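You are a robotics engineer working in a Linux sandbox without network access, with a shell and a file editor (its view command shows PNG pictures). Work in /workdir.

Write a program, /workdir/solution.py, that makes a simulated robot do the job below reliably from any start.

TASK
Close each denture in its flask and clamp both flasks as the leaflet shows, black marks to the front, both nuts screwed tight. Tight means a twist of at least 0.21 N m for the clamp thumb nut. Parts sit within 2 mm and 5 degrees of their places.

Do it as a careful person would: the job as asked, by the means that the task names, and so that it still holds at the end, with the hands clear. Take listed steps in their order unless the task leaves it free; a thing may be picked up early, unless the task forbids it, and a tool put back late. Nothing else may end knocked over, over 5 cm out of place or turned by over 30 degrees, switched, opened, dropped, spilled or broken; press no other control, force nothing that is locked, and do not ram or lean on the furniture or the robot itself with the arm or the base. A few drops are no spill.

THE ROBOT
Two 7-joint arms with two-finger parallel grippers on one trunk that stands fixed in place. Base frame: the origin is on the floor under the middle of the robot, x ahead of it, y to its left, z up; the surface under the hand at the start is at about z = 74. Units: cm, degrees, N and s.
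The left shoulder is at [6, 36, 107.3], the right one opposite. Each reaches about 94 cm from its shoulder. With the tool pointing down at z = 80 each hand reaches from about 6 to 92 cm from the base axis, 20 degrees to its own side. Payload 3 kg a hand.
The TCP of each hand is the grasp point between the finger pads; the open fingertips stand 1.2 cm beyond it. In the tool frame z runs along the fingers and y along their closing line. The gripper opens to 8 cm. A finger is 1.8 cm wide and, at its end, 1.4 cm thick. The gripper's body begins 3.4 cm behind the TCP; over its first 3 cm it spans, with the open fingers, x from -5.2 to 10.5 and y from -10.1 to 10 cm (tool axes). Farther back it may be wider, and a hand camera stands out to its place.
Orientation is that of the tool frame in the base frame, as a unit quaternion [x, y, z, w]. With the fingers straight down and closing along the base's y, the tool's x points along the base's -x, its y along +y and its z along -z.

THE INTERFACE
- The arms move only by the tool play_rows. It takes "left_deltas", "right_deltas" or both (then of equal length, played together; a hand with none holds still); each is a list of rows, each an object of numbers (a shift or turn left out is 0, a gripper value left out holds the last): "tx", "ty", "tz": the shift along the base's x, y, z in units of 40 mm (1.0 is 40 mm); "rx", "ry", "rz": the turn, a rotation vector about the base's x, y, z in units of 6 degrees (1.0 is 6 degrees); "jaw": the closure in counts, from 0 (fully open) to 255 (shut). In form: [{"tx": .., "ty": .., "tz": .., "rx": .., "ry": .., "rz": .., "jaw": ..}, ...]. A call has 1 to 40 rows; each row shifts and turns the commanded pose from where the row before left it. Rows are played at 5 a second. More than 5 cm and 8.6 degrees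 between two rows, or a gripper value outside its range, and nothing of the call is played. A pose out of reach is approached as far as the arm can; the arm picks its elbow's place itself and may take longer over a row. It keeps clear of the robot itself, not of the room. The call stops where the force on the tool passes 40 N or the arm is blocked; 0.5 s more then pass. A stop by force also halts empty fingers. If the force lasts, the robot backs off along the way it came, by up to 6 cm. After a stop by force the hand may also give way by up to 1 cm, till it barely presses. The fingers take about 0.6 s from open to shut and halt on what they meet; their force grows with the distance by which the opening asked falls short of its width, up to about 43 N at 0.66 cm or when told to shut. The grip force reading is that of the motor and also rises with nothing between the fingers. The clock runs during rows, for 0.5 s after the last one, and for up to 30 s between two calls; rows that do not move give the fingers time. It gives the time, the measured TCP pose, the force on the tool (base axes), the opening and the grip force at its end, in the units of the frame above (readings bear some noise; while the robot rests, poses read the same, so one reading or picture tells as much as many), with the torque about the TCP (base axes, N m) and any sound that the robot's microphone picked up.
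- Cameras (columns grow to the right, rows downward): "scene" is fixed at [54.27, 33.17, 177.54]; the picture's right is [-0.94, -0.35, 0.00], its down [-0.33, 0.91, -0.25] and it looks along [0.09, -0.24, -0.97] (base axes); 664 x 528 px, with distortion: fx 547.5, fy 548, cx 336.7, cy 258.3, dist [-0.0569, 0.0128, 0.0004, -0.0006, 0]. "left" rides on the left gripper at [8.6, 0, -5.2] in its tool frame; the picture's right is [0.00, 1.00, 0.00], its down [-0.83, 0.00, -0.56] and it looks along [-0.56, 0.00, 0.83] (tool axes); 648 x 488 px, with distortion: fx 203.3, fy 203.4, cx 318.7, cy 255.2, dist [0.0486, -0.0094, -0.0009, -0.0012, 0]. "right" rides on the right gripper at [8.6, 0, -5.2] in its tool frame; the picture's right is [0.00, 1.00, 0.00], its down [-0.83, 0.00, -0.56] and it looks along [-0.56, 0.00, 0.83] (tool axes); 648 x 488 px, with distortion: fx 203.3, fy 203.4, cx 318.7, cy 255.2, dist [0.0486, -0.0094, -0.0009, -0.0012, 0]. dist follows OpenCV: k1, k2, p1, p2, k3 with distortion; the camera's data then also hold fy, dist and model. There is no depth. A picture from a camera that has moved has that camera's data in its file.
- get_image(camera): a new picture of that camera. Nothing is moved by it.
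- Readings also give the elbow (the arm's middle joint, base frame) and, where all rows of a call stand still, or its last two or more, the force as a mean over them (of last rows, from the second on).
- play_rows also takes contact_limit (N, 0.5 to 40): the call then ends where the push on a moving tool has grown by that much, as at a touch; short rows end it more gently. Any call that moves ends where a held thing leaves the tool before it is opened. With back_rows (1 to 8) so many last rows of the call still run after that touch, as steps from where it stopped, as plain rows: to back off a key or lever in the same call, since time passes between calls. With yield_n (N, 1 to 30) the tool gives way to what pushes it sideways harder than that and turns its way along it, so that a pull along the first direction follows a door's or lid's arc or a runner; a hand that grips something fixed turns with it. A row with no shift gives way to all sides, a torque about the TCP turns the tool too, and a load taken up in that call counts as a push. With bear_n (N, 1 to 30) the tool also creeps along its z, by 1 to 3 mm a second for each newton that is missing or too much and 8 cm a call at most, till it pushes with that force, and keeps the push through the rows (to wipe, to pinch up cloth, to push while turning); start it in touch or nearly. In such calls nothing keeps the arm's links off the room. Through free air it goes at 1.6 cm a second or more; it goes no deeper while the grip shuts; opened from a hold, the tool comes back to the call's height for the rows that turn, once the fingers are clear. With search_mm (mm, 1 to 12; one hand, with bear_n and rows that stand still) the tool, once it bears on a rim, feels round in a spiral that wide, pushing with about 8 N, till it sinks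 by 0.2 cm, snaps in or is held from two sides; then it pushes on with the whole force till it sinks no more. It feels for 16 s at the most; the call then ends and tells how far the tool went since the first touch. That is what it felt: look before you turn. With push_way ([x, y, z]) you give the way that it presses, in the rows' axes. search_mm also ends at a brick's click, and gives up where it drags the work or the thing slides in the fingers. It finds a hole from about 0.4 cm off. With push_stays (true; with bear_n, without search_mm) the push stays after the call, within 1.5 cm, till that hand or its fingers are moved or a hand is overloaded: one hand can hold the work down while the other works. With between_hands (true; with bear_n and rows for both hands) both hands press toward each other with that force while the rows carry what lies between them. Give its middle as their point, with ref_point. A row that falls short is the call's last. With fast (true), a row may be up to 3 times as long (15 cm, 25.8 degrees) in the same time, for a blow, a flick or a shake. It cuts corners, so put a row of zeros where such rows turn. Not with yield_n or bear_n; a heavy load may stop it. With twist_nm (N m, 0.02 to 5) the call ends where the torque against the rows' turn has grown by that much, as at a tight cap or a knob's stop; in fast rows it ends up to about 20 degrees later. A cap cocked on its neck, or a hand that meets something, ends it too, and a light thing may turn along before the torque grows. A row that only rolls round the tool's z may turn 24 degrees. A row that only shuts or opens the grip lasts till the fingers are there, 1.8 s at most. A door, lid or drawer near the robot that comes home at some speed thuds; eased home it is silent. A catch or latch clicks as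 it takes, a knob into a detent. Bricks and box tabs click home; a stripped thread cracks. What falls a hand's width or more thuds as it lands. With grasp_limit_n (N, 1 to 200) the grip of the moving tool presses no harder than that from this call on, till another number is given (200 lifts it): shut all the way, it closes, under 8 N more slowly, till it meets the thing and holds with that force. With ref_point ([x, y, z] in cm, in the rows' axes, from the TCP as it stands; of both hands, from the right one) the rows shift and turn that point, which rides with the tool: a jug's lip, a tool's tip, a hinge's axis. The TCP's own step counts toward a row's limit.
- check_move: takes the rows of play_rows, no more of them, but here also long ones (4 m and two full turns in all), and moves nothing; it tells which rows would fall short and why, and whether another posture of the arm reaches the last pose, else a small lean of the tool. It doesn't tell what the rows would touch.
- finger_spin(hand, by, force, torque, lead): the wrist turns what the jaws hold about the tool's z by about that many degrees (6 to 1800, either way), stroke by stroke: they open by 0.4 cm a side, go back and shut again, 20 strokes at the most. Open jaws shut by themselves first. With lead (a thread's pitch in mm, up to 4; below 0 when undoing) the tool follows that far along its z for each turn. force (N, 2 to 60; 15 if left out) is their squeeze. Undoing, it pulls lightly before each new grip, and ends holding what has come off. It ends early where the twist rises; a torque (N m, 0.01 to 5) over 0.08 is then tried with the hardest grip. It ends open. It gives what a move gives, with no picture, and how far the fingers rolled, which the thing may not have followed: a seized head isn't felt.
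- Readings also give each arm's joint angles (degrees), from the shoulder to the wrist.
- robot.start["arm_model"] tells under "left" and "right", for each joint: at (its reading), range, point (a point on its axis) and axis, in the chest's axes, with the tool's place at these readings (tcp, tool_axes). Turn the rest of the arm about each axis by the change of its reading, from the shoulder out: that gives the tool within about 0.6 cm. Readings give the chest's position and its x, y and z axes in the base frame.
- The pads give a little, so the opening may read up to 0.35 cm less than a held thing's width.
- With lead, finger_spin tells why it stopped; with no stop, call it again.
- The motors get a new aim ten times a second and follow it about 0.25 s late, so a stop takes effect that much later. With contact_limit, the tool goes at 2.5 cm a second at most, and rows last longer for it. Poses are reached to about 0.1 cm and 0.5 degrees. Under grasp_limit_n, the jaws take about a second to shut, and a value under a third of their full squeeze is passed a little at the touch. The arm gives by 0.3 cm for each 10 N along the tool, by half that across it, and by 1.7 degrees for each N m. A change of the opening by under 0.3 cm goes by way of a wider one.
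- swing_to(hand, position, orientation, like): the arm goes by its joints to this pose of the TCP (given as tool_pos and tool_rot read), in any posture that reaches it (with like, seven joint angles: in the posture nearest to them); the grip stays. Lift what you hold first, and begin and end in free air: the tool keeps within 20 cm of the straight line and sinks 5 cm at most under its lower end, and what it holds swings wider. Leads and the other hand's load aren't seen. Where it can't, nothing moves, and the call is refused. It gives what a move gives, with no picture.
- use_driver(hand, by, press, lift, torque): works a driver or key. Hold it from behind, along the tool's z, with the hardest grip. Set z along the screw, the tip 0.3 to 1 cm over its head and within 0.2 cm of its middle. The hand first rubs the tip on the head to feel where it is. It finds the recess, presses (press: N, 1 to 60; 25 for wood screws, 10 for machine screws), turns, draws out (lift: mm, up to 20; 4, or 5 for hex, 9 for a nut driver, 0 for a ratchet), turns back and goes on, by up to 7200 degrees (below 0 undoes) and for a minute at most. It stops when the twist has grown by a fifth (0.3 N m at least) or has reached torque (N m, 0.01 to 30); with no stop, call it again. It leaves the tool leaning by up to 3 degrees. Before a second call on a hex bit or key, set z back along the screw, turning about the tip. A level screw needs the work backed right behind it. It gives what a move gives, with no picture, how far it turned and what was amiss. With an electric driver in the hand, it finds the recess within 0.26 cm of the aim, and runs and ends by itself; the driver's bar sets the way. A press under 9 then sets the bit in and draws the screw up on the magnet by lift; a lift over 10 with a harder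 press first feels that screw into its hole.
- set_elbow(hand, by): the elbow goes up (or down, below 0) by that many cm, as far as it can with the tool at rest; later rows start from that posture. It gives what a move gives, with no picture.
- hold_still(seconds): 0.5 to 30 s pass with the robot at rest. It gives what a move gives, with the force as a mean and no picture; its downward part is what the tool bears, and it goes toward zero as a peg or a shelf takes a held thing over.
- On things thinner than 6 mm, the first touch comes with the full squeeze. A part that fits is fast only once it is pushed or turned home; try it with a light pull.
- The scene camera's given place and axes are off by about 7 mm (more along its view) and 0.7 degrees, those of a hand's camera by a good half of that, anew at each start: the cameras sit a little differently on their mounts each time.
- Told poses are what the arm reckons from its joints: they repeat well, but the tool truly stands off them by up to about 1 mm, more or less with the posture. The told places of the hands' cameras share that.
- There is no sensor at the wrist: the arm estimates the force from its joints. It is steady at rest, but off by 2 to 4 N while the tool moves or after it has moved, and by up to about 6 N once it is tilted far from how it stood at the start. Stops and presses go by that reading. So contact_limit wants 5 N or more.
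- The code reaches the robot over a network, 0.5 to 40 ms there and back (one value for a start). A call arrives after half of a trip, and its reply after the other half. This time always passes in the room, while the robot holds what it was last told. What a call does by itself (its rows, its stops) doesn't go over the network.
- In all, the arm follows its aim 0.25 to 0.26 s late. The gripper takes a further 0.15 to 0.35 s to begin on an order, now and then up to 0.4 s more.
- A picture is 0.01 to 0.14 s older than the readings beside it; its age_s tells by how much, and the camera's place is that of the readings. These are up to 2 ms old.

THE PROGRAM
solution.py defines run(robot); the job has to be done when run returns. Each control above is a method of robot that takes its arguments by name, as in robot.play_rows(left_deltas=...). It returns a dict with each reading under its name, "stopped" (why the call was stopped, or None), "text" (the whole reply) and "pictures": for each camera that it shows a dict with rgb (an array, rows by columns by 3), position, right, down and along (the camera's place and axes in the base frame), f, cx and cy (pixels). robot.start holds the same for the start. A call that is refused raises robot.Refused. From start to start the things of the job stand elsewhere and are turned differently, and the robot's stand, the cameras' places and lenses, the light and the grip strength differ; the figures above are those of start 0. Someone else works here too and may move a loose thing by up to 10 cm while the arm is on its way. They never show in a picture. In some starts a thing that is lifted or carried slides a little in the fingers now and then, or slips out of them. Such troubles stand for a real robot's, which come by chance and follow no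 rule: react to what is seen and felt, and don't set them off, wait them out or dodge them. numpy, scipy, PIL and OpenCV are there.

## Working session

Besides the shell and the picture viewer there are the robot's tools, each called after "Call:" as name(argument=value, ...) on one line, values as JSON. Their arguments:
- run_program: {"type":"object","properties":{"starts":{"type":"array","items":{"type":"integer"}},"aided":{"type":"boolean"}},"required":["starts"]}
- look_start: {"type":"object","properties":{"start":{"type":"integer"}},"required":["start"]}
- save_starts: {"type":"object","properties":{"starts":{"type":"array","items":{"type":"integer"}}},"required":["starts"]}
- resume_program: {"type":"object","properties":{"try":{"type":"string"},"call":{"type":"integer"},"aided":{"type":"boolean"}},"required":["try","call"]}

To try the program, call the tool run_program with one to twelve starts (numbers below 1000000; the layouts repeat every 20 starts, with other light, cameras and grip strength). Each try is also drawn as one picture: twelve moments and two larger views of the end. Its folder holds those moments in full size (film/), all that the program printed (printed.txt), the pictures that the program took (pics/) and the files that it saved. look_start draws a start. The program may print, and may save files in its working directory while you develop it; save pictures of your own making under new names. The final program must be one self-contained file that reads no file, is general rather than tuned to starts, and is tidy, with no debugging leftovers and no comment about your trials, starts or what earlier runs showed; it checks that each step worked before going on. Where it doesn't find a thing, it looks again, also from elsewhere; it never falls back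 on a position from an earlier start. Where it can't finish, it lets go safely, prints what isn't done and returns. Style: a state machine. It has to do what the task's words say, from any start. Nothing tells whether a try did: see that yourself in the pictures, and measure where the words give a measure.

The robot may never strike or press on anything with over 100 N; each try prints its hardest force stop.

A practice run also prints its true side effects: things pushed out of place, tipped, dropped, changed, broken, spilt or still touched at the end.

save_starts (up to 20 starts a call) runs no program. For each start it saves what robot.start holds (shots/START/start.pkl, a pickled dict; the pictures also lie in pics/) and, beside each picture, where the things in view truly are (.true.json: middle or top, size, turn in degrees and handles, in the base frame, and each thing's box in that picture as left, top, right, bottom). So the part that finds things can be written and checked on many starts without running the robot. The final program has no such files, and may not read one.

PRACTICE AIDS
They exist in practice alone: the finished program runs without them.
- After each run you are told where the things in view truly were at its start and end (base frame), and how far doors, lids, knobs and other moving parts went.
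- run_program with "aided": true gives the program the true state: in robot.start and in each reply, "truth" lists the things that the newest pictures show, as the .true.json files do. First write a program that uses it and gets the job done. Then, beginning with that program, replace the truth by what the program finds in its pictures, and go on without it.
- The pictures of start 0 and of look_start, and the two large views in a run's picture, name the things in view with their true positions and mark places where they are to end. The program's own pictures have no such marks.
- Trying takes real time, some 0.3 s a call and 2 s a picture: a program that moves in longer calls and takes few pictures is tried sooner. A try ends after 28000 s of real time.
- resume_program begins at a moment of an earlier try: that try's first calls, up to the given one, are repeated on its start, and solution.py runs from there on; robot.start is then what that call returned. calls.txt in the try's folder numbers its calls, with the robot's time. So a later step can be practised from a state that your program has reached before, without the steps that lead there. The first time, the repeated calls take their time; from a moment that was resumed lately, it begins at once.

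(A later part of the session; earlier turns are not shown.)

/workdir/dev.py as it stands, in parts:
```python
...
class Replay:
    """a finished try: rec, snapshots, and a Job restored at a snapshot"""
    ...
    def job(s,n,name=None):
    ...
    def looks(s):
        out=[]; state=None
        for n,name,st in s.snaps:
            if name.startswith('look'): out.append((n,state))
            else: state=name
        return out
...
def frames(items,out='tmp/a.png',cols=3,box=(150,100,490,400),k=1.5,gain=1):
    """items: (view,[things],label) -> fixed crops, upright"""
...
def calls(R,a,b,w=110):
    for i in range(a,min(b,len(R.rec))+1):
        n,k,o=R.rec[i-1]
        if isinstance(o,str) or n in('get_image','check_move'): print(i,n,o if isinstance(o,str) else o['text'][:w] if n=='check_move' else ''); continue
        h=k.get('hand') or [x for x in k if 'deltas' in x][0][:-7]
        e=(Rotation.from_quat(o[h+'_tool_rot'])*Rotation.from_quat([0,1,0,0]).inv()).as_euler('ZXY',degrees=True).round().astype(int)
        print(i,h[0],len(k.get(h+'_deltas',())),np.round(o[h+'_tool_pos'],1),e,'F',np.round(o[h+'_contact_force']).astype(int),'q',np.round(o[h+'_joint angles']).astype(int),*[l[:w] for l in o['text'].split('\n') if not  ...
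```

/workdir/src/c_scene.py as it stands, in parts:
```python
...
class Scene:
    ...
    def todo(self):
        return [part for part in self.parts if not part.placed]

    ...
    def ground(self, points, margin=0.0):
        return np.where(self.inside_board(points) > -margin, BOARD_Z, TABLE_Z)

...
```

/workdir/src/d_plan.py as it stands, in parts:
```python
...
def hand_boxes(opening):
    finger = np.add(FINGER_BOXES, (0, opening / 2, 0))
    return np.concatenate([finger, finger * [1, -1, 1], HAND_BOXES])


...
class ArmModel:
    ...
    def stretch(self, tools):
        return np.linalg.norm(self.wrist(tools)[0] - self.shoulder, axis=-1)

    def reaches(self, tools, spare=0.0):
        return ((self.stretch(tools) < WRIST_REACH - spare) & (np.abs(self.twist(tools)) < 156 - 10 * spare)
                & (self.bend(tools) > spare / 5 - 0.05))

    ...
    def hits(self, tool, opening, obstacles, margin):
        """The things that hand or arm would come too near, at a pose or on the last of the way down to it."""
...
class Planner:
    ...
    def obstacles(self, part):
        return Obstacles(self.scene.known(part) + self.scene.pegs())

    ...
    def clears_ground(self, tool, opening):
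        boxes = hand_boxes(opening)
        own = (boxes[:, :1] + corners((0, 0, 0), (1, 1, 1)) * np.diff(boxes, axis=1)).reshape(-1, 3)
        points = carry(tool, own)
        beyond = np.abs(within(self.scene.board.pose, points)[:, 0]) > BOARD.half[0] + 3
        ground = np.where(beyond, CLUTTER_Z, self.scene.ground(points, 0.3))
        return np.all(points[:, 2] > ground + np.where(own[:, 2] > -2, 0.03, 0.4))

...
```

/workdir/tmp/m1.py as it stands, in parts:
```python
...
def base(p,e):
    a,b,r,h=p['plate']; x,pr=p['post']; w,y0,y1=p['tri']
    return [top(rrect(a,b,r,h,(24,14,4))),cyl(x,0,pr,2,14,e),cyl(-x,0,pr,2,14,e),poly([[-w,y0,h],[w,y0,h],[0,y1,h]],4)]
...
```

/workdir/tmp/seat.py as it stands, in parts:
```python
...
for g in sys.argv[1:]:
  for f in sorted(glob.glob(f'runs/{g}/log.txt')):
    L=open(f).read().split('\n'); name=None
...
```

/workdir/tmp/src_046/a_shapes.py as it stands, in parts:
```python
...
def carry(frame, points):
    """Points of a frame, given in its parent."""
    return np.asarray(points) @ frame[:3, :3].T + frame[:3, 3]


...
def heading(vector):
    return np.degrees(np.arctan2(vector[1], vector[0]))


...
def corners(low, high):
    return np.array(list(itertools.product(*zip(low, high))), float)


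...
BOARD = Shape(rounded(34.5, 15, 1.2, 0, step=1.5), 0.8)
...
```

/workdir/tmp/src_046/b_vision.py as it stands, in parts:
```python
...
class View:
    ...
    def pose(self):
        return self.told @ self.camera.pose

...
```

```bash
cd /workdir && cat > tmp/a.py <<'E'
from dev import *
R=Replay('048_start74')
L=[(n,s) for n,s in R.looks() if s in('approach','pull') and n>489]
print(L)
it=[]
for n,s in L[:9]:
    j=R.job(n,'look'); it.append((j.view,[j.plan.part],f'{n} {s}'))
frames(it,box=(100,60,540,440),k=1.1)
calls(R,543,568)
calls(R,723,742)
calls(R,202,214)
E
./py tmp/a.py
```

```text
[(494, 'approach'), (548, 'approach'), (555, 'pull'), (559, 'approach'), (566, 'pull'), (570, 'approach'), (622, 'approach'), (674, 'approach'), (727, 'approach'), (740, 'pull'), (744, 'approach'), (799, 'approach'), (856, 'approach'), (864, 'pull')]
543 check_move every row is in reach
544 l 20 [88.7 20.4 81.1] [120   0  44] F [-1 -1  0] q [-3 69 17 58 39 36 92]
545 l 1 [88.7 20.4 80.9] [120   0  44] F [ 0 -3  1] q [-3 69 17 58 39 36 92]
546 l 1 [88.9 20.4 81.2] [120   0  44] F [ 0 -2 -1] q [-2 69 16 58 38 36 92]
547 l 3 [88.9 20.3 81.2] [120   0  44] F [ 0 -1  0] q [-2 69 16 58 39 36 92]
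548 get_image 
549 l 1 [88.9 20.4 81.2] [119   0  44] F [-1 -2  1] q [-3 70 17 57 38 37 92]
550 l 16 [88.9 20.4 76.6] [119   0  44] F [-1 -2  1] q [-2 76 17 51 38 37 90]
551 l 18 [86.2 24.9 77.3] [119   0  44] F [ 0 -2  0] q [-9 67 19 67 42 34 82]
552 l 3 [86.6 24.3 77.6] [119   0  44] F [ 0 -2 -1] q [-8 68 19 65 41 34 84]
553 l 5 [86.5 24.2 83.6] [119   0  44] F [-1 -2 -1] q [-8 60 18 71 41 36 86]
554 l 3 [86.5 24.2 83.6] [119   0  44] F [-1 -2  0] q [-8 60 18 71 41 36 86]
555 get_image 
556 check_move every row is in reach
557 l 3 [88.3 22.1 81.1] [120   0  44] F [ 0 -2 -1] q [-4 67 17 62 40 36 90]
558 l 3 [88.2 22.  81.1] [120   0  44] F [ 1 -2 -1] q [-4 67 17 62 40 36 90]
559 get_image 
560 l 1 [88.2 22.1 81. ] [120   0  44] F [ 1 -1  1] q [-5 67 17 62 40 35 89]
561 l 15 [88.2 22.1 76.7] [120   0  44] F [ 0 -1  1] q [-4 73 18 57 40 35 88]
562 l 12 [86.5 25.  77.4] [120   0  44] F [-2 -3  1] q [-8 68 19 66 42 33 83]
563 l 3 [86.9 24.2 77.6] [120   0  44] F [-1 -2 -1] q [-7 68 19 65 42 34 84]
564 l 5 [86.9 24.2 83.7] [120   0  44] F [ 0 -1 -1] q [-8 60 18 70 42 35 87]
565 l 3 [86.9 24.2 83.7] [120   0  44] F [-1 -1  1] q [-8 60 18 70 42 35 87]
566 get_image 
567 check_move every row is in reach
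568 l 2 [88.2 22.3 81.2] [120   0  44] F [ 0 -1  1] q [-5 67 17 62 40 35 89]
723 check_move every row is in reach
724 l 20 [88.1 22.1 81.2] [120   0  44] F [-1 -2  1] q [-2 66 12 62 46 37 87]
725 l 1 [88.1 22.1 81.2] [120   0  44] F [-1 -2  0] q [-2 66 12 62 46 37 87]
726 l 3 [88.1 22.1 81.2] [120   0  44] F [-1 -2  1] q [-2 66 12 62 46 37 87]
727 get_image 
728 l 1 [88.2 22.2 81.1] [120   0  44] F [ 0 -3  0] q [-2 66 12 61 46 37 87]
729 l 1 [88.2 22.1 81.1] [120   0  44] F [-1 -2  0] q [-2 66 12 61 46 37 88]
730 l 1 [88.2 22.2 81.1] [120   0  44] F [ 0 -2  0] q [-2 66 12 61 46 37 87]
731 l 1 [88.2 22.2 81.1] [120   0  44] F [ 0 -2 -1] q [-2 66 12 61 46 37 87]
732 l 1 [88.2 22.2 81.1] [120   0  44] F [ 0 -2  0] q [-2 66 12 61 46 37 87]
733 l 1 [88.2 22.1 81.1] [120   0  44] F [ 0 -3  1] q [-2 66 12 61 46 37 88]
734 l 1 [88.2 22.2 81.1] [120   0  44] F [ 1 -2  3] q [-2 66 12 61 46 37 87]
735 l 15 [88.1 22.1 76.6] [120   0  44] F [ 0 -3  0] q [-1 73 12 56 46 36 86]
736 l 12 [86.4 25.1 77.3] [120   0  44] F [ 0 -3  1] q [-5 67 14 66 48 35 80]
737 l 3 [86.8 24.4 77.5] [120   0  44] F [ 1 -2  0] q [-4 68 14 64 47 36 82]
738 l 5 [86.8 24.4 83.5] [120   0  44] F [-1 -3  0] q [-4 60 13 70 47 37 84]
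739 l 3 [86.8 24.4 83.5] [120   0  44] F [-1 -2  2] q [-4 60 13 70 47 37 84]
740 get_image 
741 check_move every row is in reach
742 l 2 [88.  23.3 81.2] [120   0  44] F [-1 -3  0] q [-3 66 12 63 46 37 86]
202 check_move every row is in reach
203 l 10 [77.1 26.6 81. ] [30  1  0] F [2 0 1] q [ 17  50 -12  83  12  48  31]
204 l 1 [77.2 26.6 81. ] [30  0  0] F [ 0  1 -1] q [ 17  50 -12  83  12  48  31]
205 l 3 [77.2 26.6 81. ] [30  0  0] F [-1  1 -1] q [ 17  50 -12  83  12  48  31]
206 get_image 
207 l 1 [77.2 26.6 81. ] [29  0  0] F [ 0  0 -1] q [ 17  50 -12  84  12  47  30]
208 l 1 [77.2 26.6 81. ] [29  0  0] F [0 1 0] q [ 17  50 -12  84  12  47  30]
209 l 1 [77.2 26.5 81. ] [29  0  0] F [1 0 0] q [ 17  50 -12  84  12  48  30]
210 l 16 [77.2 26.4 76.6] [29  0  0] F [1 1 0] q [ 16  55 -11  82  13  44  30]
211 l 1 [77.2 26.5 76.6] [29  0  0] F [-1  2  1] q [ 16  55 -11  82  13  44  30]
212 l 2 [77.2 26.5 78.6] [29  0  0] F [-1  0  0] q [ 17  52 -11  83  13  46  30]
213 l 3 [77.2 26.5 78.5] [29  0  0] F [1 1 0] q [ 17  52 -11  83  12  46  30] stopped in row 2 (left hand): the held thing left the tool; the commanded pose is now the measured one
214 l 1 [77.2 26.5 78.5] [29  0  0] F [1 2 0] q [ 17  52 -11  83  12  46  30]
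```

View /workdir/tmp/a.png

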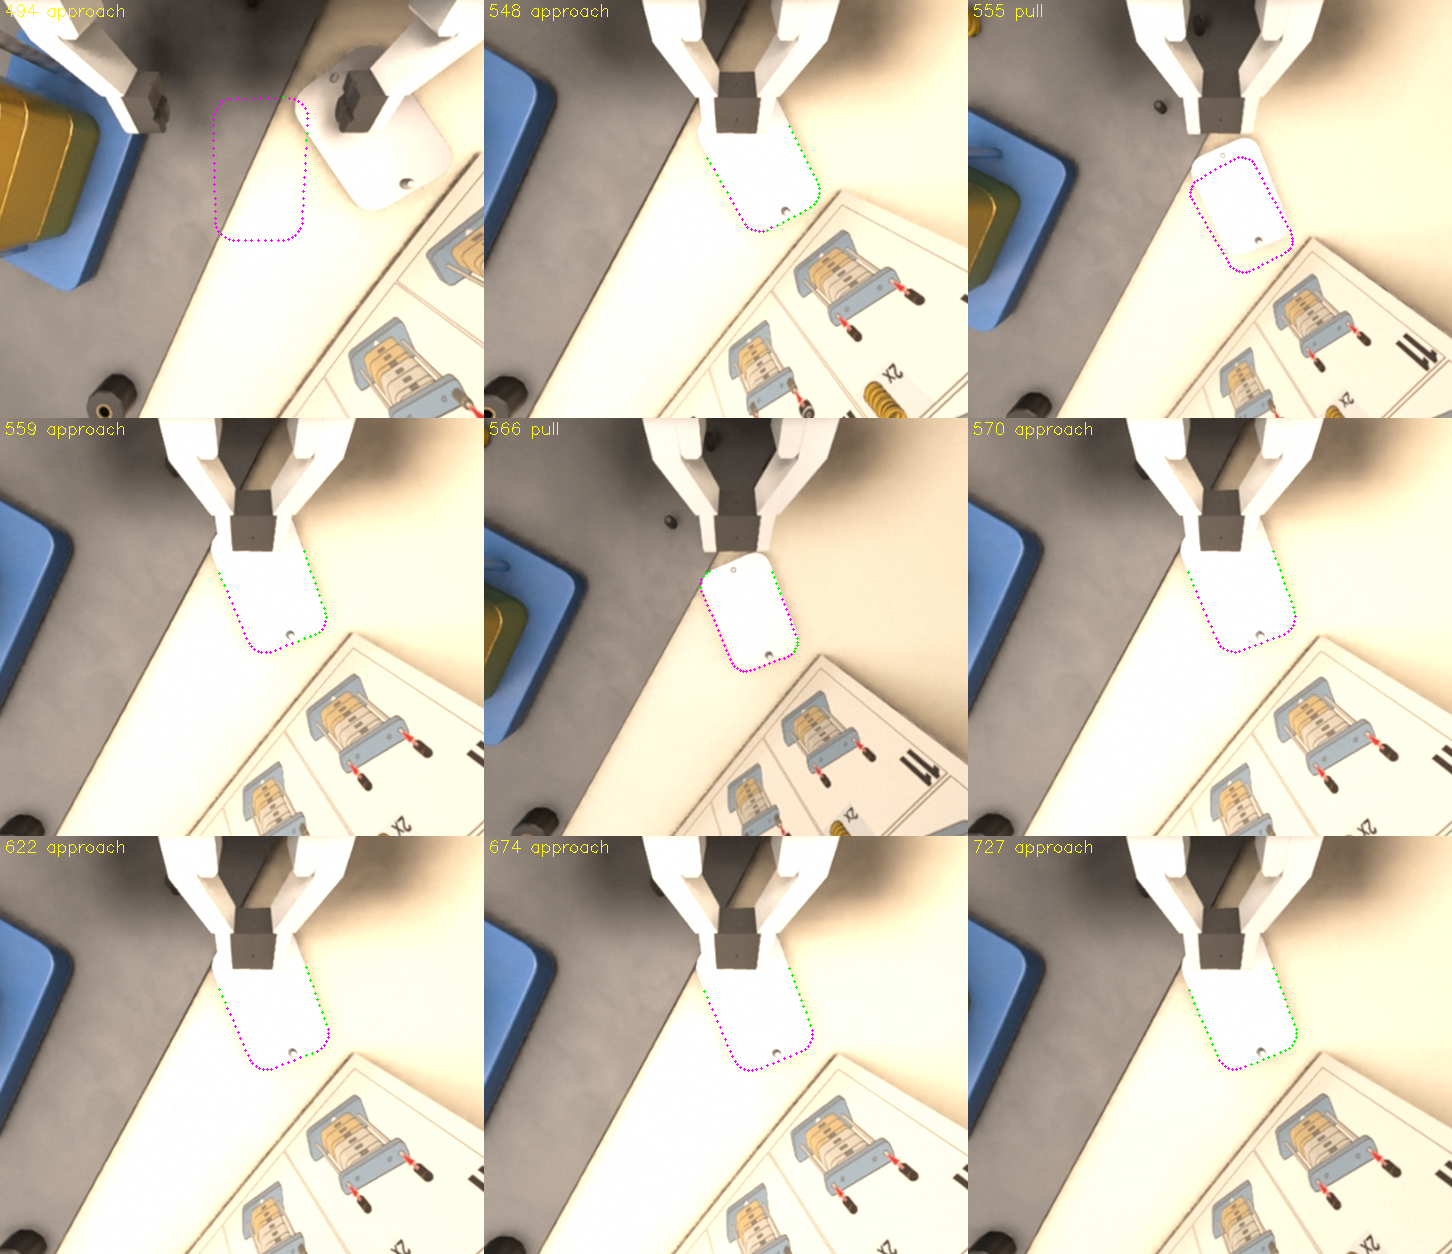

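```bash
cd /workdir && cat src/c_scene.py
```

```text
# ------------------------------------------------------------------------------------------- scene

PAINT = {"blue": "blue", "yellow": "yellow", "brass": "", "silver": "", "pink": "red", "red": "red", "black": "dark"}
SURE = 0.5          # share of a thing's edges that must show for it to count as seen
SEAT_GAP = 0.07     # the parts stand this much higher than their sizes add up to
NEARBY = (10, 6, 4, 3, 2, 2)    # search widths in pixels for a thing that was seen from farther off


def tone(thing, points, views, scene):
    """The typical colour at some points of a thing, glare aside; None if they show nowhere."""
    points = carry(thing.pose, points)
    seen = [view.sample(view.project(points))[view.sees(points, scene)] for view in best_views(thing, views)]
    return np.percentile(np.vstack(seen), 35, axis=0) if sum(map(len, seen)) else None


def metal_tone(part, views, scene):
    return tone(part, corners((-3.9, -1.4, part.shape.height), (3.9, 1.4, part.shape.height)), views, scene)


def right_colour(part, views, scene):
    shape = part.shape
    if part.kind.mark_z:
        colour = metal_tone(part, views, scene)
    elif shape is DENTURE:
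        colour = tone(part, corners((-0.4, 0.8, 0.5), (0.4, 1.5, 0.5)), views, scene)
    else:
        colour = tone(part, inset(shape.outline, 0.25, shape.widest_z or shape.height - 0.3)[:, :3], views, scene)
    if colour is None:
        return False
    if part.kind.mark_z:
        glare = len(views) == 1 and colour.min() > 1.2
        return (glare or (colour[2] < 0.7 * colour[0]) == (part.colour == "brass")) and likeness(colour, "blue") < 0.5
    if shape is DENTURE and (colour[1] > 0.52 * colour[0]) != (part.colour == "pink"):
        return False
    return colour.max() < 1.15 if part.kind is NUT else likeness(colour, PAINT[part.colour]) > 0.5


def brassiness(nut, views, scene):
    """How much yellower a nut's upper face is round its hole than farther out."""
    inner, outer = (tone(nut, circle(radius, NUT.height)[:, :3], views, scene) for radius in (0.56, 1.1))
    return 0.0 if inner is None or outer is None else (inner / inner.mean() - outer / outer.mean()) @ [1, 0, -1]


def right_build(part, views, scene):
    """Whether what lies at a flask part's pose is a bottom, a ring or a cover like it, and the same way up."""
    def shows(shape, line, yaw=0):
        probe = Thing("", shape, pose=part.pose @ level(0, 0, part.shape.height - shape.height, yaw))
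        return support(probe, views, scene).get(line, 0) > 0.4
    hollow = shows(RING, "inner") or shows(BOTTOM, "inner")
    if part.toppled:
        holes = tone(part, [(x, 0, part.shape.height) for x in (-PIN_X, PIN_X)], views, scene)
        underside = holes is not None and holes[0] < 0.6 * metal_tone(part, views, scene)[0]
        return underside and tilt(part.pose) > 5 and hollow == (part.kind is RING)
    if shows(BOTTOM, "cavity") or shows(BOTTOM, "cavity", 180):
        return part.shape is BOTTOM
    return part.shape is (RING if hollow else COVER)


def front_evidence(thing, views, scene):
    """Above 0 if the pictures put the thing's front on its -y side, below 0 if on the other."""
    line = {BOTTOM: "cavity", BASE: "arrow"}.get(thing.shape)
    if line:
        ahead, reverse = (support(Thing("", thing.shape, pose=thing.pose @ level(0, 0, 0, yaw)), views, scene)
                          for yaw in (0, 180))
        return 10 * (ahead.get(line, 0) - reverse.get(line, 0))
    total, xs = 0.0, np.outer((-1, 1), (0.2, 0.4, 0.6, 1.2, 1.4, 1.6)).ravel()
    for view, side in itertools.product(views, (-1, 1)):
        wall = carry(thing.pose, [[[x, side * thing.shape.half[1], thing.shape.mark_z + z] for x in xs]
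                                  for z in (-0.25, 0, 0.25)])
        pixels = view.project(wall)
        along, up = unit(pixels[1, 2] - pixels[1, 0]), pixels[2, 0] - pixels[0, 0]
        height = abs(along[0] * up[1] - along[1] * up[0])
        if height > 0.8 and side * within(thing.pose, view.pose[:3, 3])[1] > 4 and view.sees(wall[1], scene).all():
            inside, beside = view.sample(pixels)[..., 0].reshape(3, 2, 2, 3).mean(axis=3).T
            shade = (inside / beside.clip(0.01)).max(axis=0).min()    # unlike a reflection, the mark has two sharp ends
            darkness = (np.interp(height, (1.5, 3.5), (0.92, 0.72)) - shade) / 0.18
            total -= side * min(height - 0.5, 2) * np.clip(darkness, -0.7 * min(beside.mean(), 1), 1.5)
    return total


def on_pins(shape):
    """The two ways in which a part rocks over when two pins are under it."""
    return [pose(PIN_HEIGHT * UP, (side * np.degrees(PIN_HEIGHT / shape.half[1]), 0, 0)) for side in (-1, 1)]


def squared(hold, shape):
    """A part's pose in the tool frame, once the fingers have centred and squared it."""
    middle = carry(hold, UP * shape.height / 2) * [1, 0, 1]
    y, z = np.array([0, np.sign(hold[1, 1]) if shape.symmetry else 1, 0]), unit(hold[:3, 2] * [1, 0, 1])
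    return pose(middle - z * shape.height / 2, np.c_[np.cross(y, z), y, z])


class Scene:
    """Where the board, the clamp base and the parts are, as far as the pictures have shown."""

    def __init__(self):
        self.board = Thing("parts board", BOARD)
        self.base = Thing("clamp base", BASE, "blue")
        self.parts = [Thing(f"{colour} {name}", shape, colour) for colour, name, shape in (
            ("brass", "flask bottom", BOTTOM), ("pink", "denture", DENTURE), ("brass", "flask ring", RING),
            ("brass", "flask cover", COVER), ("silver", "flask bottom", BOTTOM), ("red", "denture", DENTURE),
            ("silver", "flask ring", RING), ("silver", "flask cover", COVER), ("blue", "press bar", BAR),
            ("yellow", "spring", SPRING), ("yellow", "spring", SPRING), ("black", "nut", NUT), ("black", "nut", NUT))]
        self.latest = None          # the part that was put in last
        self.aside = np.zeros(3)    # how far the base has been pushed from its place

    @property
    def home(self):
        return shifted(self.base.pose, -self.aside)

    def clamp(self):
        return [self.base] + [part for part in self.parts if part.placed]

    def known(self, but=None):
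        return [thing for thing in (self.base, *self.parts) if thing.pose is not None and thing is not but]

    def todo(self):
        return [part for part in self.parts if not part.placed]

    def loose(self):
        return [part for part in self.todo() if part.pose is not None]

    def pegs(self):
        return [Thing("peg", PEG, pose=self.board.pose @ pose(place)) for place in PEG_PLACES]

    def seat_height(self, part):
        """The height of a part's foot over the base's when all is clamped."""
        below = [other.kind for other in self.parts[:self.parts.index(part)]]
        stack = sum(shape.height for shape in below if shape.mark_z or shape is BAR)
        return BASE.height + SEAT_GAP + stack + {DENTURE: -DENTURE.sinks, NUT: SPRING.height}.get(part.kind, 0)

    def seats(self, part):
        """The poses at which a part may be put into the clamp."""
        base, z = self.home, POST_TOP - THREAD_START if part.kind is NUT else self.seat_height(part)
        if part.kind.symmetry:
            return [base @ level(0, 0, z, yaw) for yaw in ((0, 180) if part.kind is BAR else (0,))]
        used = [within(base, twin.middle)[0] for twin in self.clamp() if twin.kind is part.kind and twin is not part]
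        return [base @ pose((x, 0, z)) for x in (-POST_X, POST_X) if all(abs(x - other) > 2 for other in used)]

    def seated(self, part):
        """Whether a part's pose is that of a seat. The first part has nothing to centre it, so it must be nearer."""
        points = part.shape.outline[:, :3] if part.shape.symmetry else np.zeros((1, 3))
        for seat in () if part.toppled else self.seats(part):
            errors = carry(part.pose, points) - carry(seat, points) - self.aside
            if errors[:, 2].max() < 0.32 and np.hypot(*errors.T[:2]).max() < (0.25 if part is self.parts[0] else 0.6):
                return errors[:, 2].min() > -1.5 and np.ptp(errors[:, 2]) < 0.35 and tilt(part.pose) < 9
        return False

    def move_base(self, where):
        """Give the base a new pose, and take along what is on it."""
        for part in self.parts:
            if part.placed:
                part.pose = where @ inverse(self.base.pose) @ part.pose
        self.base.pose = where

    def inside_board(self, points):
        """How far points lie inside the board's edge."""
        return np.min(BOARD.half - np.abs(within(self.board.pose, points)[..., :2]), axis=-1)

    def ground(self, points, margin=0.0):
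        return np.where(self.inside_board(points) > -margin, BOARD_Z, TABLE_Z)

    def taken(self, part):
        """Whether a part's foot would be inside or under another thing."""
        foot = carry(part.pose, (0.9 if part.kind is DENTURE else 0.5) * UP)    # a denture sinks into its flask
        return any(np.all(within(thing.pose, foot) * [[1, 1, 1], [-1, -1, 1]] < (*thing.shape.half, thing.shape.height))
                   for thing in self.known(part) if not (thing.placed and thing.shape is DENTURE))

    def floats(self, part):
        """Whether a part would be off the ground with nothing near enough to bear it."""
        points = np.vstack([carry(thing.pose, thing.shape.balls[:, :3]) for thing in self.known(part) + self.pegs()])
        gap = np.linalg.norm(points - part.middle, axis=1).min() - part.shape.half[0]
        return part.pose[2, 3] > BOARD_Z + 0.1 and gap > 2

    def burdens(self, part):
        """The loose parts that lie on a part."""
        found = set()
        for other in set(self.loose()) - {part}:
            points = within(part.pose, carry(other.pose, other.shape.balls[:, :3]))
            inside = np.all(np.abs(points[:, :2]) < part.shape.half - 0.35, axis=1)
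            if np.any(points[inside, 2] > part.shape.height + 0.5):
                found.add(other)
        return found

    def rests(self, shape, guess):
        """Guesses at how a part lies at about a pose: flat, on its pins, or leaning on the board's edge."""
        flat = level(*guess[:2, 3], self.ground(guess[:3, 3], 0.5), heading(guess[:3, 0]))
        if shape is not shape.upright and shape.upright.mark_z:
            return [(flat @ rocked, LEANING, 0) for rocked in on_pins(shape)]
        depth = self.inside_board(flat[:3, 3])
        depths = self.inside_board(carry(flat, shape.outline[:, :3]))
        ways = [(flat, FLAT, 0)]
        if depth < 0.5 and depths.max() > -0.2 and depths.min() < -1.5:
            inward = unit(np.array([self.inside_board(flat[:3, 3] + 0.01 * axis) - depth for axis in np.eye(3)]))
            slope = (BOARD_Z - TABLE_Z) / -depths.min()
            lean = pose(turn=np.cross(inward, UP) * np.degrees(np.arcsin(slope)))
            ways.append((pose((*flat[:2, 3], BOARD_Z + slope * depth), (lean @ flat)[:3, :3]), LEANING, 0))
        return ways

    def refine(self, part, views, widths=NEARBY):
        """Fit a loose part, at rest on the ground unless the pictures say otherwise; gives how sure that is."""
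        scene, start = self.known(part), part.pose
        free_score, free = best_fit(part, [(start, LOOSE, 0.1)], views, scene, widths), part.pose
        score = best_fit(part, self.rests(part.shape, free) + self.rests(part.shape, start), views, scene, widths)
        if free_score > score or self.taken(part):
            score, part.pose = free_score, part.pose if close_to(free, part.pose, 0.5, 5) else free
        return score if score > SURE else 0.0

    def sits(self, part, views):
        """Whether the pictures show a placed part in its seat, the right way round."""
        seat, part.front = part.pose, min(part.front, 0.5)
        guesses = [(seat, STANDING, 0), (seat, LOOSE, 0.05)]
        if part.kind.half[0] > PIN_X:
            guesses += [(seat @ rocked, LEANING, 0.05) for rocked in on_pins(part.kind)]
        score = best_fit(part, guesses, views, self.known(part), NEARBY[1:])
        self.orient(part, views)
        sits, part.pose = score > 0.4 and self.seated(part), aligned(seat, part.pose)
        return sits

    def recognise(self, part, views):
        """Whether what lies at a part's pose is no other known thing, and has the part's colour and build."""
        scene = self.known(part)
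        if self.taken(part) or not right_colour(part, views, scene):
            return False
        if part.kind is NUT and not part.shape.symmetry:
            return (brassiness(part, views, scene) < 0.07) == part.toppled
        return not part.kind.mark_z or right_build(part, views, scene)

    def orient(self, thing, views):
        """Turn a thing's frame so that its front is where the pictures so far put it."""
        if thing.shape.mark_z or thing is self.base:
            thing.front += front_evidence(thing, views, self.known(thing))
            if thing.front < 0:
                thing.pose, thing.front = thing.pose @ level(0, 0, 0, 180), -thing.front

    def search(self, part, shape, overhead, heights, leans=((0, 0, 0),), hints=()):
        """The best match for a part of some shape with its foot at about one of some heights: (score, shape, pose)."""
        views, tried, best = overhead.views, [], (0.0, shape.upright, None)
        guesses = [guess for z in heights for guess in overhead.candidates(shape, PAINT[part.colour], z)]
        for guess in [*hints, *(guess for _, guess in sorted(guesses, key=lambda item: -item[0]))]:
            part.shape, part.pose = shape, guess
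            repeated = len(tried) >= len(hints) and any(close_to(guess, other, 1.5, 360) for other in tried)
            if repeated or self.taken(part) or self.floats(part):
                continue
            tried.append(guess)
            for lean in leans:
                part.pose, part.front = guess @ pose(turn=lean), 0.0
                if shape is BOTTOM or len(leans) > 1:
                    fit({part: LOOSE}, views, self.known(part))
                    self.orient(part, views)
                score = self.refine(part, views, NEARBY[len(views) > 1:])
                if score > best[0] and self.recognise(part, views):
                    best = score, shape, part.pose
            if best[0] > SURE + 0.15 or len(tried) == len(hints) + 8:
                break
        return best

    def find(self, part, overhead, astray=False):
        """Search for a part on the ground or, if it is astray, on other things; its pose is None if it isn't there."""
        if astray:
            top = max(thing.pose[2, 3] + thing.shape.height for thing in self.clamp())
            leans = ((0, 0, 0), (14, 0, 0), (-14, 0, 0), (0, 14, 0), (0, -14, 0))
            hints = [shifted(seat, self.aside + z * UP) for seat in self.seats(part) for z in (0, part.kind.sinks)]
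            heights = (BOARD_Z + 0.8, BOARD_Z + 2, top, top + 0.8)
            finds = [self.search(part, part.kind, overhead, heights, leans, hints)]
        else:
            shapes = [part.kind] + [shape for shape in TOPPLED if shape.upright is part.kind]
            finds = [self.search(part, shape, overhead, (BOARD_Z, TABLE_Z)) for shape in shapes]
        _, part.shape, part.pose = max(finds, key=lambda found: found[0])
        part.front = 0.0
        if part.pose is not None:
            self.orient(part, overhead.views)
        return part.pose is not None

    def spot_base(self, views):
        """Search for the base all over, without fitting it."""
        for _, guess in Overhead(views).candidates(BASE, "blue", BOARD_Z, 1):
            self.move_base(aligned(guess, guess if self.base.pose is None else self.base.pose))
        return self.base.pose is not None

    def find_clamp(self, views):
        """Find the base; the first time also the board, and with the base how the cameras sit on their mounts."""
        if self.board.pose is not None:
            return self.measure_base(views) or self.spot_base(views) and self.measure_base(views)
        if not self.spot_base(views):
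            return False
        cameras = {view.camera: MOUNT for view in views}
        for camera in cameras:
            camera.pose = pose()
        fit({self.base: FLAT, **cameras}, views, widths=(12, 10, 8, 6, 4, 3, 2, 2), count=20)
        if support(self.base, views)["all"] > SURE:
            self.orient(self.base, views)
            for _, guess in Overhead(views).candidates(BOARD, "", TABLE_Z, 1):
                self.board.pose = aligned(guess, self.base.pose)
                fit({self.board: FLAT}, views, [self.base], count=20)
                self.board.pose = level(*self.board.pose[:2, 3], TABLE_Z, heading(self.board.pose[:3, 0]))
        return self.board.pose is not None

    def find_parts(self, views):
        """Confirm the loose parts and the one placed last, or search for them anew; gives those that are missing."""
        if self.latest and self.latest.placed:
            self.latest.placed = self.sits(self.latest, views)
        overhead = Overhead(views)
        before = {part: (part.shape, part.pose) for part in sorted(self.todo(), key=lambda part: -part.kind.half[0])}
        for part in before:
            part.pose = None
        for part, (_, part.pose) in before.items():
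            if part.pose is not None and not (self.refine(part, views, NEARBY[1:]) and self.recognise(part, views)):
                part.pose = None
        lost = [part for part in before if part.pose is None and not self.find(part, overhead)]
        for part in sorted(lost, key=lambda part: before[part][1] is not None):
            part.shape, part.pose = before[part]
            if part.pose is None or not self.burdens(part):
                self.find(part, overhead, astray=True)
        return [part for part in lost if part.pose is None]

    def measure_hold(self, part, tool, hold, view):
        """A held part's pose in the tool frame; the fingers may have squared it, and it may have slid down in them."""
        down = tool[:3, :3] @ (-tool[2, :3] * [1, 0, 1])
        square = squared(hold, part.shape)
        guesses = [(tool @ square, HELD, 0), (tool @ hold, HELD, 0.02)]
        guesses += [(tool @ pose(turn=(0, pitch, 0)) @ square, HELD, 0.05) for pitch in (-7, 7)]
        guesses += [(shifted(tool @ square, slide * down), SLID, 0.08) for slide in (0.35, 0.7, 1.05)]
        hidden = part.kind is SPRING and part.toppled
        if hidden or best_fit(part, guesses, [view], self.known(part), NEARBY) < 0.4:
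            part.pose = tool @ square
        return inverse(tool) @ part.pose

    def measure_base(self, views, height=BASE.height):
        """Fit the base anew, true to the pictures at some height over its foot; gives whether it is there."""
        probe, others = Thing("", BASE, pose=self.base.pose), self.known(self.base)
        fit({probe: STANDING}, views, others, NEARBY)
        shares = support(probe, views, others)
        there = max(shares["all"], shares.get("posts", 0) - 0.2) > SURE
        if there:
            self.move_base(level(*carry(probe.pose, height * UP)[:2], BOARD_Z, heading(probe.pose[:3, 0])))
        return there

    def measure_stack(self, view):
        """The pose of a base on which the topmost flask part would stand exactly in its place."""
        for top in [part for part in self.clamp() if part.kind.mark_z][-1:]:
            top.pose = self.base.pose @ pose(self.seat_height(top) * UP)
            fit({top: STACKED}, [view], self.known(top), NEARBY[2:])
            if support(top, [view], self.known(top))["all"] > SURE:
                return level(*top.middle[:2], BOARD_Z, heading(top.pose[:3, 0]))
        return self.base.pose

    def measure_nut(self, nut, view):
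        """Centre a nut on its post and fit its height."""
        x, _, z = within(self.base.pose, nut.pose[:3, 3])
        nut.pose = self.base.pose @ pose((np.sign(x) * POST_X, 0, z))
        fit({nut: THREADED}, [view], self.known(nut))
```

```bash
cd /workdir && cat > tmp/a.py <<'E'
from dev import *
R=Replay('048_start74')
for n in (543,570,744,865):
    k=[x for x in R.snaps if x[1]=='choose' and x[0]<=n][-1]
    j=R.job(k[0],'choose'); sc=j.scene; pl=j.planner; p=sc.todo()[0]
    print(n,p.name,p.pose[:3,3],heading(p.pose[:3,0]),'board',sc.board.pose[:3,3],heading(sc.board.pose[:3,0]),BOARD.half,BOARD.height,sc.base.pose[:3,3])
    odd,grips,ops=pl.grips[p.shape]; tools=p.pose@grips; ob=pl.obstacles(p)
    for a in j.arms:
        ok=np.flatnonzero(a.reaches(tools))
        g=[i for i in ok if pl.clears_ground(tools[i],ops[i])]
        print(' ',a.hand,len(ok),len(g),Counter(tuple(sorted(t.name for t in a.hits(tools[i],ops[i],ob,.3))) for i in g))
        if n==744:
          seen=set()
          for i in ok:
            e=(Rotation.from_matrix(tools[i][:3,:3])*Rotation.from_quat([0,1,0,0]).inv()).as_euler('ZXY',degrees=True).round()
            if e[1]: continue
            boxes=hand_boxes(ops[i]); own=(boxes[:, :1] + corners((0, 0, 0), (1, 1, 1)) * np.diff(boxes, axis=1)).reshape(-1, 3); P=carry(tools[i],own)
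            gr=sc.ground(P,.3); d=P[:,2]-gr-np.where(own[:,2]>-2,.03,.4); b=np.argmin(d)
            print('   ',e,grips[i][:3,3],ops[i],round(float(a.stretch(tools[i])),1),own[b],P[b],round(d[b],2))
E
./py tmp/a.py
```

```text
543 silver flask cover [91.67 19.23 73.99] 149.48700142477125 board [70.86  8.59 74.  ] -90.0597172456648 [34.5 15. ] 0.8 [73.55  8.71 74.8 ]
  left 13 0 Counter()
  right 0 0 Counter()
570 silver flask cover [90.71 20.7  74.  ] 142.63629820413828 board [70.86  8.59 74.  ] -90.0597172456648 [34.5 15. ] 0.8 [73.55  8.71 74.8 ]
  left 23 0 Counter()
  right 0 0 Counter()
744 silver flask cover [90.74 22.01 74.  ] 147.99980594199508 board [70.86  8.59 74.  ] -90.0597172456648 [34.5 15. ] 0.8 [73.54  8.71 74.8 ]
  left 31 0 Counter()
    [-32.  -0. -23.] [0.4  0.7  1.56] 8.0 71.7 [10.6  1.3 -3.4] [81.32 28.6  74.54] -0.66
    [-32.  -0. -23.] [ 1.6  -0.    1.56] 7.4 71.0 [10.6  1.3 -3.4] [80.68 29.83 74.54] -0.66
    [-32.  -0. -23.] [ 1.6  -0.    1.56] 6.5 71.0 [10.6  1.3 -3.4] [80.68 29.83 74.54] -0.66
    [-32.  -0. -23.] [ 1.6  -0.7   1.56] 8.0 71.2 [10.6  1.3 -3.4] [81.05 30.42 74.54] -0.66
    [-32.  -0. -23.] [1.6  0.7  1.56] 8.0 70.7 [ 0.9 -5.4  1.2] [85.85 17.87 74.1 ] -0.73
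    [-32.  -0. -23.] [ 2.8  -0.    1.56] 7.4 69.9 [ 0.9 -3.7  1.2] [86.1  20.54 74.1 ] -0.73
    [-32.  -0. -23.] [ 2.8  -0.    1.56] 6.5 69.9 [ 0.9  -4.65  1.2 ] [85.6  19.74 74.1 ] -0.73
    [-32.  -0. -23.] [ 2.8  -0.7   1.56] 8.0 70.2 [ 0.9 -5.4  1.2] [85.57 19.69 74.1 ] -0.73
    [-32.  -0. -23.] [2.8  0.7  1.56] 8.0 69.6 [ 0.9 -4.   1.2] [85.57 19.69 74.1 ] -0.73
  right 0 0 Counter()
865 silver flask cover [90.76 22.48 74.  ] 150.47984750401687 board [70.86  8.59 74.  ] -90.0597172456648 [34.5 15. ] 0.8 [73.53  8.72 74.8 ]
  left 32 0 Counter()
  right 0 0 Counter()
```

```bash
cd /workdir && grep -H "MOVED" runs/0[2-4]*/log.txt | sed 's/runs\///; s/\/log.txt//' | awk '{k=$0; sub(/^[0-9]+_/,"",k); sub(/: *[0-9]+ MOVED/,"",k); if(!(k in s)){s[k]=1; print}}' | cut -c1-170 | tail -50; cat tmp/t7.py; grep "CHECK.*denture" runs/048_*/log.txt | cut -c1-190
```

```text
036_start20: 122 MOVED pink denture [[73.5, 31.0, 75.6], [73.5, 31.0, 77.6]] -> [73.3, 30.3, 75.6]
036_start20: 575 MOVED yellow clamp spring [[68.1, 26.4, 75.9], [68.0, 26.4, 77.9]] -> [69.8, 15.8, 75.9]
036_start20: 666 MOVED yellow clamp spring [[74.0, 9.7, 89.0], [53.2, 18.9, 77.1]] -> [62.5, 7.4, 75.9]
036_start20: 792 MOVED clamp thumb nut [[74.0, -2.7, 91.5], [81.9, -13.5, 77.6]] -> [78.8, -13.6, 75.6]
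036_start25:  98 MOVED pink denture [[73.5, 36.0, 75.6], [73.5, 36.0, 77.6]] -> [67.7, 13.3, 76.5]
036_start8:  71 MOVED silver flask cover [[73.5, -18.0, 75.6], [73.3, -18.0, 77.5]] -> [72.0, -19.5, 75.6]
036_start8: 163 MOVED brass flask cover [[87.3, 3.0, 75.4]] -> [82.9, 3.9, 75.6]
037_start14:  72 MOVED blue press bar [[67.3, 8.3, 77.2]] -> [67.3, 8.2, 78.2]
038_start14:    if len(old) >= (2 if 'clamp' in t['name'] else 1) and t['name'] not in busy and 'shirt' not in t['name'] and _SNAP[-1][1] not in ('park', 'pull'): _log('M
040_start42:  57 MOVED silver flask cover [[67.1, -18.7, 75.6]] -> [73.0, -20.5, 75.6]
040_start43: 730 MOVED clamp thumb nut [[67.6, -14.0, 75.6], [67.6, -14.0, 77.6]] -> [68.5, -14.4, 75.6]
040_start54: 459 MOVED blue press bar [[53.5, -0.7, 74.5], [53.4, -0.6, 76.5]] -> [58.2, -0.6, 75.3]
042_start46:  84 MOVED brass flask bottom [[57.0, 18.7, 76.1], [56.8, 18.6, 78.1]] -> [58.8, 15.1, 76.6]
042_start46: 292 MOVED brass flask ring [[63.5, 32.0, 76.2], [63.3, 32.1, 78.1]] -> [64.8, 19.1, 77.0]
042_start46: 389 MOVED brass flask cover [[68.9, 18.2, 75.6], [68.9, 18.1, 77.6]] -> [68.7, 16.5, 75.6]
042_start46: 597 MOVED silver flask cover [[61.6, -12.0, 75.6], [61.7, -12.1, 77.6]] -> [62.0, -11.0, 75.6]
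042_start46: 746 MOVED yellow clamp spring [[74.1, 9.8, 89.0], [52.9, 28.0, 77.1]] -> [58.5, 18.5, 75.9]
042_start49:  78 MOVED brass flask bottom [[75.2, 20.1, 76.1]] -> [68.9, 23.0, 76.1]
042_start49: 101 MOVED yellow clamp spring [[82.8, 5.7, 75.9], [82.9, 5.7, 77.9]] -> [71.2, 16.7, 75.9]
042_start49: 494 MOVED brass flask cover [[57.3, 31.8, 75.6], [57.4, 31.8, 77.5]] -> [64.7, 8.7, 76.3]
042_start49: 546 MOVED brass flask bottom [[66.4, 3.9, 80.1], [73.8, 3.8, 77.8]] -> [73.8, -1.9, 77.8]
042_start49: 546 MOVED pink denture [[68.3, 3.6, 81.1], [73.9, 3.8, 78.8]] -> [73.8, -1.8, 78.8]
042_start49: 546 MOVED brass flask ring [[67.8, 25.0, 78.2], [73.8, 3.8, 79.9]] -> [73.8, -1.9, 79.9]
042_start49: 582 MOVED brass flask bottom [[73.8, 3.8, 77.8], [73.8, -1.9, 77.8]] -> [73.8, -0.5, 77.8]
042_start49: 582 MOVED pink denture [[73.9, 3.8, 78.8], [73.8, -1.8, 78.8]] -> [73.8, -0.6, 78.8]
042_start49: 582 MOVED brass flask ring [[73.8, 3.8, 79.9], [73.8, -1.9, 79.9]] -> [73.7, -0.6, 79.9]
042_start49: 598 MOVED brass flask bottom [[73.8, -1.9, 77.8], [73.8, -0.5, 77.8]] -> [73.7, 1.8, 77.8]
042_start49: 598 MOVED pink denture [[73.8, -1.8, 78.8], [73.8, -0.6, 78.8]] -> [73.7, 1.8, 78.8]
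042_start49: 598 MOVED brass flask ring [[73.8, -1.9, 79.9], [73.7, -0.6, 79.9]] -> [73.7, 1.8, 79.9]
042_start49: 749 MOVED silver flask ring [[55.2, -19.6, 76.1], [55.2, -19.6, 78.1]] -> [54.9, -17.0, 76.0]
042_start50: 572 MOVED yellow clamp spring [[77.5, -15.6, 75.9], [77.4, -15.7, 77.9]] -> [63.4, -17.8, 75.6]
042_start50: 713 MOVED yellow clamp spring [[73.8, -7.9, 89.0], [82.3, -33.3, 77.9]] -> [77.5, -17.6, 75.9]
042_start50: 805 MOVED clamp thumb nut [[82.5, -25.8, 75.6], [82.4, -25.8, 77.6]] -> [76.9, -18.2, 75.6]
042_start50: 929 MOVED clamp thumb nut [[82.3, -20.5, 75.6], [82.3, -20.5, 77.6]] -> [80.1, -16.6, 75.6]
042_start51:  80 MOVED brass flask bottom [[83.3, -1.2, 76.1], [83.6, -1.3, 77.3]] -> [79.0, -7.5, 77.0]
042_start51: 267 MOVED pink denture [[73.5, 31.0, 75.6], [73.5, 31.0, 77.6]] -> [71.9, 22.2, 75.6]
042_start51: 576 MOVED red denture [[73.5, -24.0, 75.6], [73.5, -24.0, 77.6]] -> [68.8, -12.1, 75.6]
042_start51: 906 MOVED yellow clamp spring [[83.3, 33.2, 75.9], [79.5, 28.9, 77.8]] -> [66.5, 9.5, 75.6]
042_start51:1039 MOVED yellow clamp spring [[70.8, 9.5, 93.1], [74.0, 9.6, 89.0]] -> [73.6, 32.1, 75.9]
042_start51:1141 MOVED clamp thumb nut [[82.0, -18.5, 75.6], [82.0, -18.5, 77.6]] -> [72.8, -7.1, 75.6]
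042_start52: 503 MOVED blue press bar [[62.5, 19.9, 75.3], [62.5, 19.8, 77.3]] -> [63.2, 16.1, 75.3]
042_start52: 672 MOVED clamp thumb nut [[82.0, -28.5, 75.6], [82.0, -28.5, 77.6]] -> [78.0, -23.6, 75.6]
042_start55: 203 MOVED silver flask bottom [[57.9, -12.4, 76.1], [57.9, -12.4, 78.1]] -> [58.3, -11.5, 76.1]
042_start55: 335 MOVED silver flask ring [[56.4, -22.6, 76.2], [56.4, -22.6, 78.2]] -> [60.4, -12.2, 76.2]
042_start55: 519 MOVED blue press bar [[62.0, 3.5, 75.3], [62.0, 3.6, 77.3]] -> [61.6, 0.5, 75.3]
042_start55: 611 MOVED yellow clamp spring [[87.8, 16.8, 75.1], [58.1, 24.9, 77.9]] -> [60.1, 22.7, 75.9]
042_start55: 720 MOVED yellow clamp spring [[83.8, 31.0, 75.9], [83.7, 31.0, 77.9]] -> [77.4, 14.3, 75.9]
042_start55: 909 MOVED clamp thumb nut [[74.0, -2.7, 91.5], [80.3, -8.0, 77.6]] -> [73.0, -9.5, 75.6]
048_start74: 494 MOVED silver flask cover [[86.9, 14.2, 75.5]] -> [91.8, 19.1, 74.8]
048_start75: 174 MOVED brass flask cover [[73.5, 20.0, 75.6]] -> [71.4, 25.4, 75.6]
from tmp.t4 import *
store=pickle.load(open('tmp/store.pkl','rb')); st=pickle.load(open('shots/0/start.pkl','rb'))
def desc(pl):
    if pl is None: return 'NONE'
    p=pl.part
    g=inverse(p.pose)@pl.tool; e=Rotation.from_matrix((g@inverse(DOWN))[:3,:3]).as_euler('ZXY',degrees=True).round().astype(int)
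    return f"{p.name.replace('flask ','')}{p.middle[:2].round().astype(int)} {pl.cost:.0f}{pl.arm.side:+d} {'' if pl.end is None else 'PULL'+str((pl.end-pl.tool)[:2,3].round(1))} rp{e[1:]} {g[:2,3].round(1)} {[b.name for b in pl.blockers] or ''}"
def truth(s):
    import os
    if not os.path.exists('tmp/truth.pkl'): pickle.dump({s:load(s)[3] for s in range(20,40)},open('tmp/truth.pkl','wb'))
    return pickle.load(open('tmp/truth.pkl','rb'))[s]
def mk(s):
    sc=Scene(); T=truth(s); by=[t for t in T if t['name']=='flask clamp base'][0]['centre'][1]; sc.base.pose=level(74,by,74.8,-90); sc.board.pose=level(71,by,74,-90)
    for p in sc.parts:
        t=[t for t in T if t['name']==tname(p)][0]; T.remove(t)
        p.pose=sc.rests(p.shape,level(*t['centre'],t['yaw']))[-1 if t['tilt']>2 else 0][0]
    return sc,Planner(sc,[ArmModel(h,st) for h in SIDE])
def sim(s,sc,pl,verbose=True):
    t0=time.time(); n=0; out=[]
    for it in range(40):
        todo=sc.loose()
        if not todo: break
        S=pl.stranded(todo if len(todo)==13 else todo[:1])
        target=(S or todo)[0]
        pl.lane=[sc.base.pose,sc.home] if sc.aside.any() else []
        g=pl.first_fetch(S[0]) if S else pl.first_slide(pl.slides([-sc.aside@sc.base.pose[:3,0]])) if sc.aside.any() else pl.first_move(todo[0],set(todo),False)
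        if not g: out.append(f'STUCK {target.name} {target.middle}'); break
        p=g.part
        if p is sc.base:
            d=(g.end-g.tool)[:3,3]; d=d-unit(d)*1.4; h=sc.home; sc.move_base(shifted(sc.base.pose,d)); sc.aside=(sc.base.pose-h)[:3,3]; sc.aside=sc.aside*(np.linalg.norm(sc.aside)>1.5); out.append(f'SLIDE{d[1]:+.0f}'); continue
        if g.end is not None:
            out.append(desc(g) if verbose else f'PULL{g.cost:.0f}'); p.pose=g.trail[-1]; continue
        a=g.arm; a.held=p; a.tool=g.tool; a.hold=squared(inverse(g.tool)@p.pose,p.shape)
        put=g.direct and pl.placing(a,p,a.hold,pl.obstacles(p))
        if put: p.pose=put[1]; p.placed=True; out.append('.')
        else:
            t=pl.parking(a,[x for x in (S or todo[:1]) if x is not p])
            if t is None: out.append('NOPARK '+desc(g)); break
            d=desc(g); p.pose=t
            out.append(f'{d}->{p.middle[:2].round()}' if verbose else f'{p.name.split()[-1]}{g.cost:.0f}')
    print(s,f't{time.time()-t0:.0f}',('\n  ' if verbose else ' ').join(out).replace('. ','.'),flush=True)
if __name__=='__main__':
  for s in eval(sys.argv[1]): sim(s,*mk(s),len(sys.argv)>2)
runs/048_start70/log.txt: 206   CHECK True pink denture [-0.12 -0.09 -0.01  0.02 -0.    0.33] ERR [-0.03  0.14  0.06] yaw 0.7 tilt 0.0/0 true [73.6, -1.8, 78.8]
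runs/048_start70/log.txt: 324   CHECK True red denture [ 0.17 -0.03  0.02  0.01 -0.01  0.62] ERR [-0.12 -0.06  0.09] yaw 0.9 tilt 0.0/0 true [73.7, -1.9, 84.0]
runs/048_start71/log.txt: 147   CHECK True pink denture [-0.07 -0.09 -0.01  0.    0.    0.61] ERR [-0.02  0.08  0.06] yaw 0.5 tilt 0.0/0 true [73.9, 3.3, 78.8]
runs/048_start71/log.txt: 295   CHECK True red denture [ 0.13 -0.2  -0.01 -0.   -0.01  0.69] ERR [-0.06 -0.16  0.06] yaw 0.5 tilt 0.0/0 true [73.8, 3.3, 84.0]
runs/048_start72/log.txt: 232   CHECK True pink denture [-0.07 -0.03 -0.21  1.43  0.78  2.52] ERR [ 0.12 -0.26 -0.14] yaw 2.8 tilt 1.6/0 true [73.9, -6.6, 78.8]
runs/048_start72/log.txt: 349   CHECK True red denture [ 0.15 -0.18  0.01 -0.   -0.02  0.26] ERR [ 0.05 -0.13  0.08] yaw -0.6 tilt 0.0/0 true [73.8, -6.7, 84.0]
runs/048_start73/log.txt: 127   CHECK True pink denture [-0.13 -0.12 -0.04  0.01  0.01  0.79] ERR [-0.03  0.06  0.03] yaw 0.6 tilt 0.0/0 true [73.9, 8.5, 78.8]
runs/048_start73/log.txt: 271   CHECK True red denture [ 0.08 -0.19 -0.04  0.89 -1.38 -0.1 ] ERR [-0.12 -0.12  0.03] yaw -0.3 tilt 1.6/0 true [73.8, 8.5, 84.0]
runs/048_start74/log.txt: 316   CHECK True pink denture [-0.04 -0.   -0.03  1.62  0.67  1.6 ] ERR [0.   0.1  0.04] yaw 1.1 tilt 1.8/0 true [73.6, 8.6, 78.8]
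runs/048_start74/log.txt: 460   CHECK True red denture [ 0.12 -0.26  0.01  0.   -0.    0.4 ] ERR [-0.25 -0.08  0.08] yaw -0.2 tilt 0.0/0 true [73.5, 8.7, 84.0]
runs/048_start75/log.txt: 125   CHECK True pink denture [-0.03 -0.11 -0.03 -0.01  0.01  2.53] ERR [ 0.07 -0.05  0.04] yaw 2.5 tilt 0.0/0 true [73.9, 3.5, 78.8]
runs/048_start75/log.txt: 314   CHECK True red denture [ 0.18 -0.02 -0.01 -0.   -0.02  0.19] ERR [ 0.   -0.03  0.06] yaw 1.0 tilt 0.0/0 true [74.0, 3.4, 84.0]
runs/048_start76/log.txt: 173   CHECK True pink denture [-0.12 -0.07 -0.03 -0.    0.01  0.71] ERR [0.03 0.06 0.04] yaw 0.7 tilt 0.0/0 true [73.9, 3.6, 78.8]
runs/048_start76/log.txt: 304   CHECK True red denture [ 0.22 -0.12 -0.    0.   -0.01  0.2 ] ERR [-0.03 -0.16  0.07] yaw -0.0 tilt 0.0/0 true [73.9, 3.6, 84.0]
runs/048_start77/log.txt: 239   CHECK True pink denture [-0.11 -0.14  0.02  0.02  0.    0.66] ERR [-0.14  0.09  0.09] yaw 0.9 tilt 0.0/0 true [73.8, -1.7, 78.8]
runs/048_start77/log.txt: 375   CHECK True red denture [ 0.35 -0.14 -0.01 -0.01 -0.01  0.8 ] ERR [-0.14 -0.33  0.06] yaw 0.9 tilt 0.0/0 true [73.8, -1.8, 84.0]
runs/048_start78/log.txt: 172   CHECK True pink denture [-0.08 -0.06 -0.04  0.01  0.02  0.86] ERR [0.06 0.15 0.03] yaw 1.5 tilt 0.0/0 true [73.7, 3.5, 78.8]
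runs/048_start78/log.txt: 344   CHECK True red denture [ 0.26 -0.12 -0.01 -0.   -0.01 -0.09] ERR [-0.16 -0.07  0.06] yaw 0.2 tilt 0.0/0 true [73.7, 3.4, 84.0]
runs/048_start79/log.txt: 101   CHECK True pink denture [-0.12 -0.09 -0.03 -0.    0.01  0.23] ERR [ 0.1  -0.02  0.04] yaw 0.3 tilt 0.0/0 true [73.9, 3.5, 78.8]
runs/048_start79/log.txt: 234   CHECK True red denture [ 0.28 -0.11  0.01  0.01 -0.01 -0.22] ERR [-0.01 -0.06  0.08] yaw 0.6 tilt 0.0/0 true [74.0, 3.3, 84.0]
```

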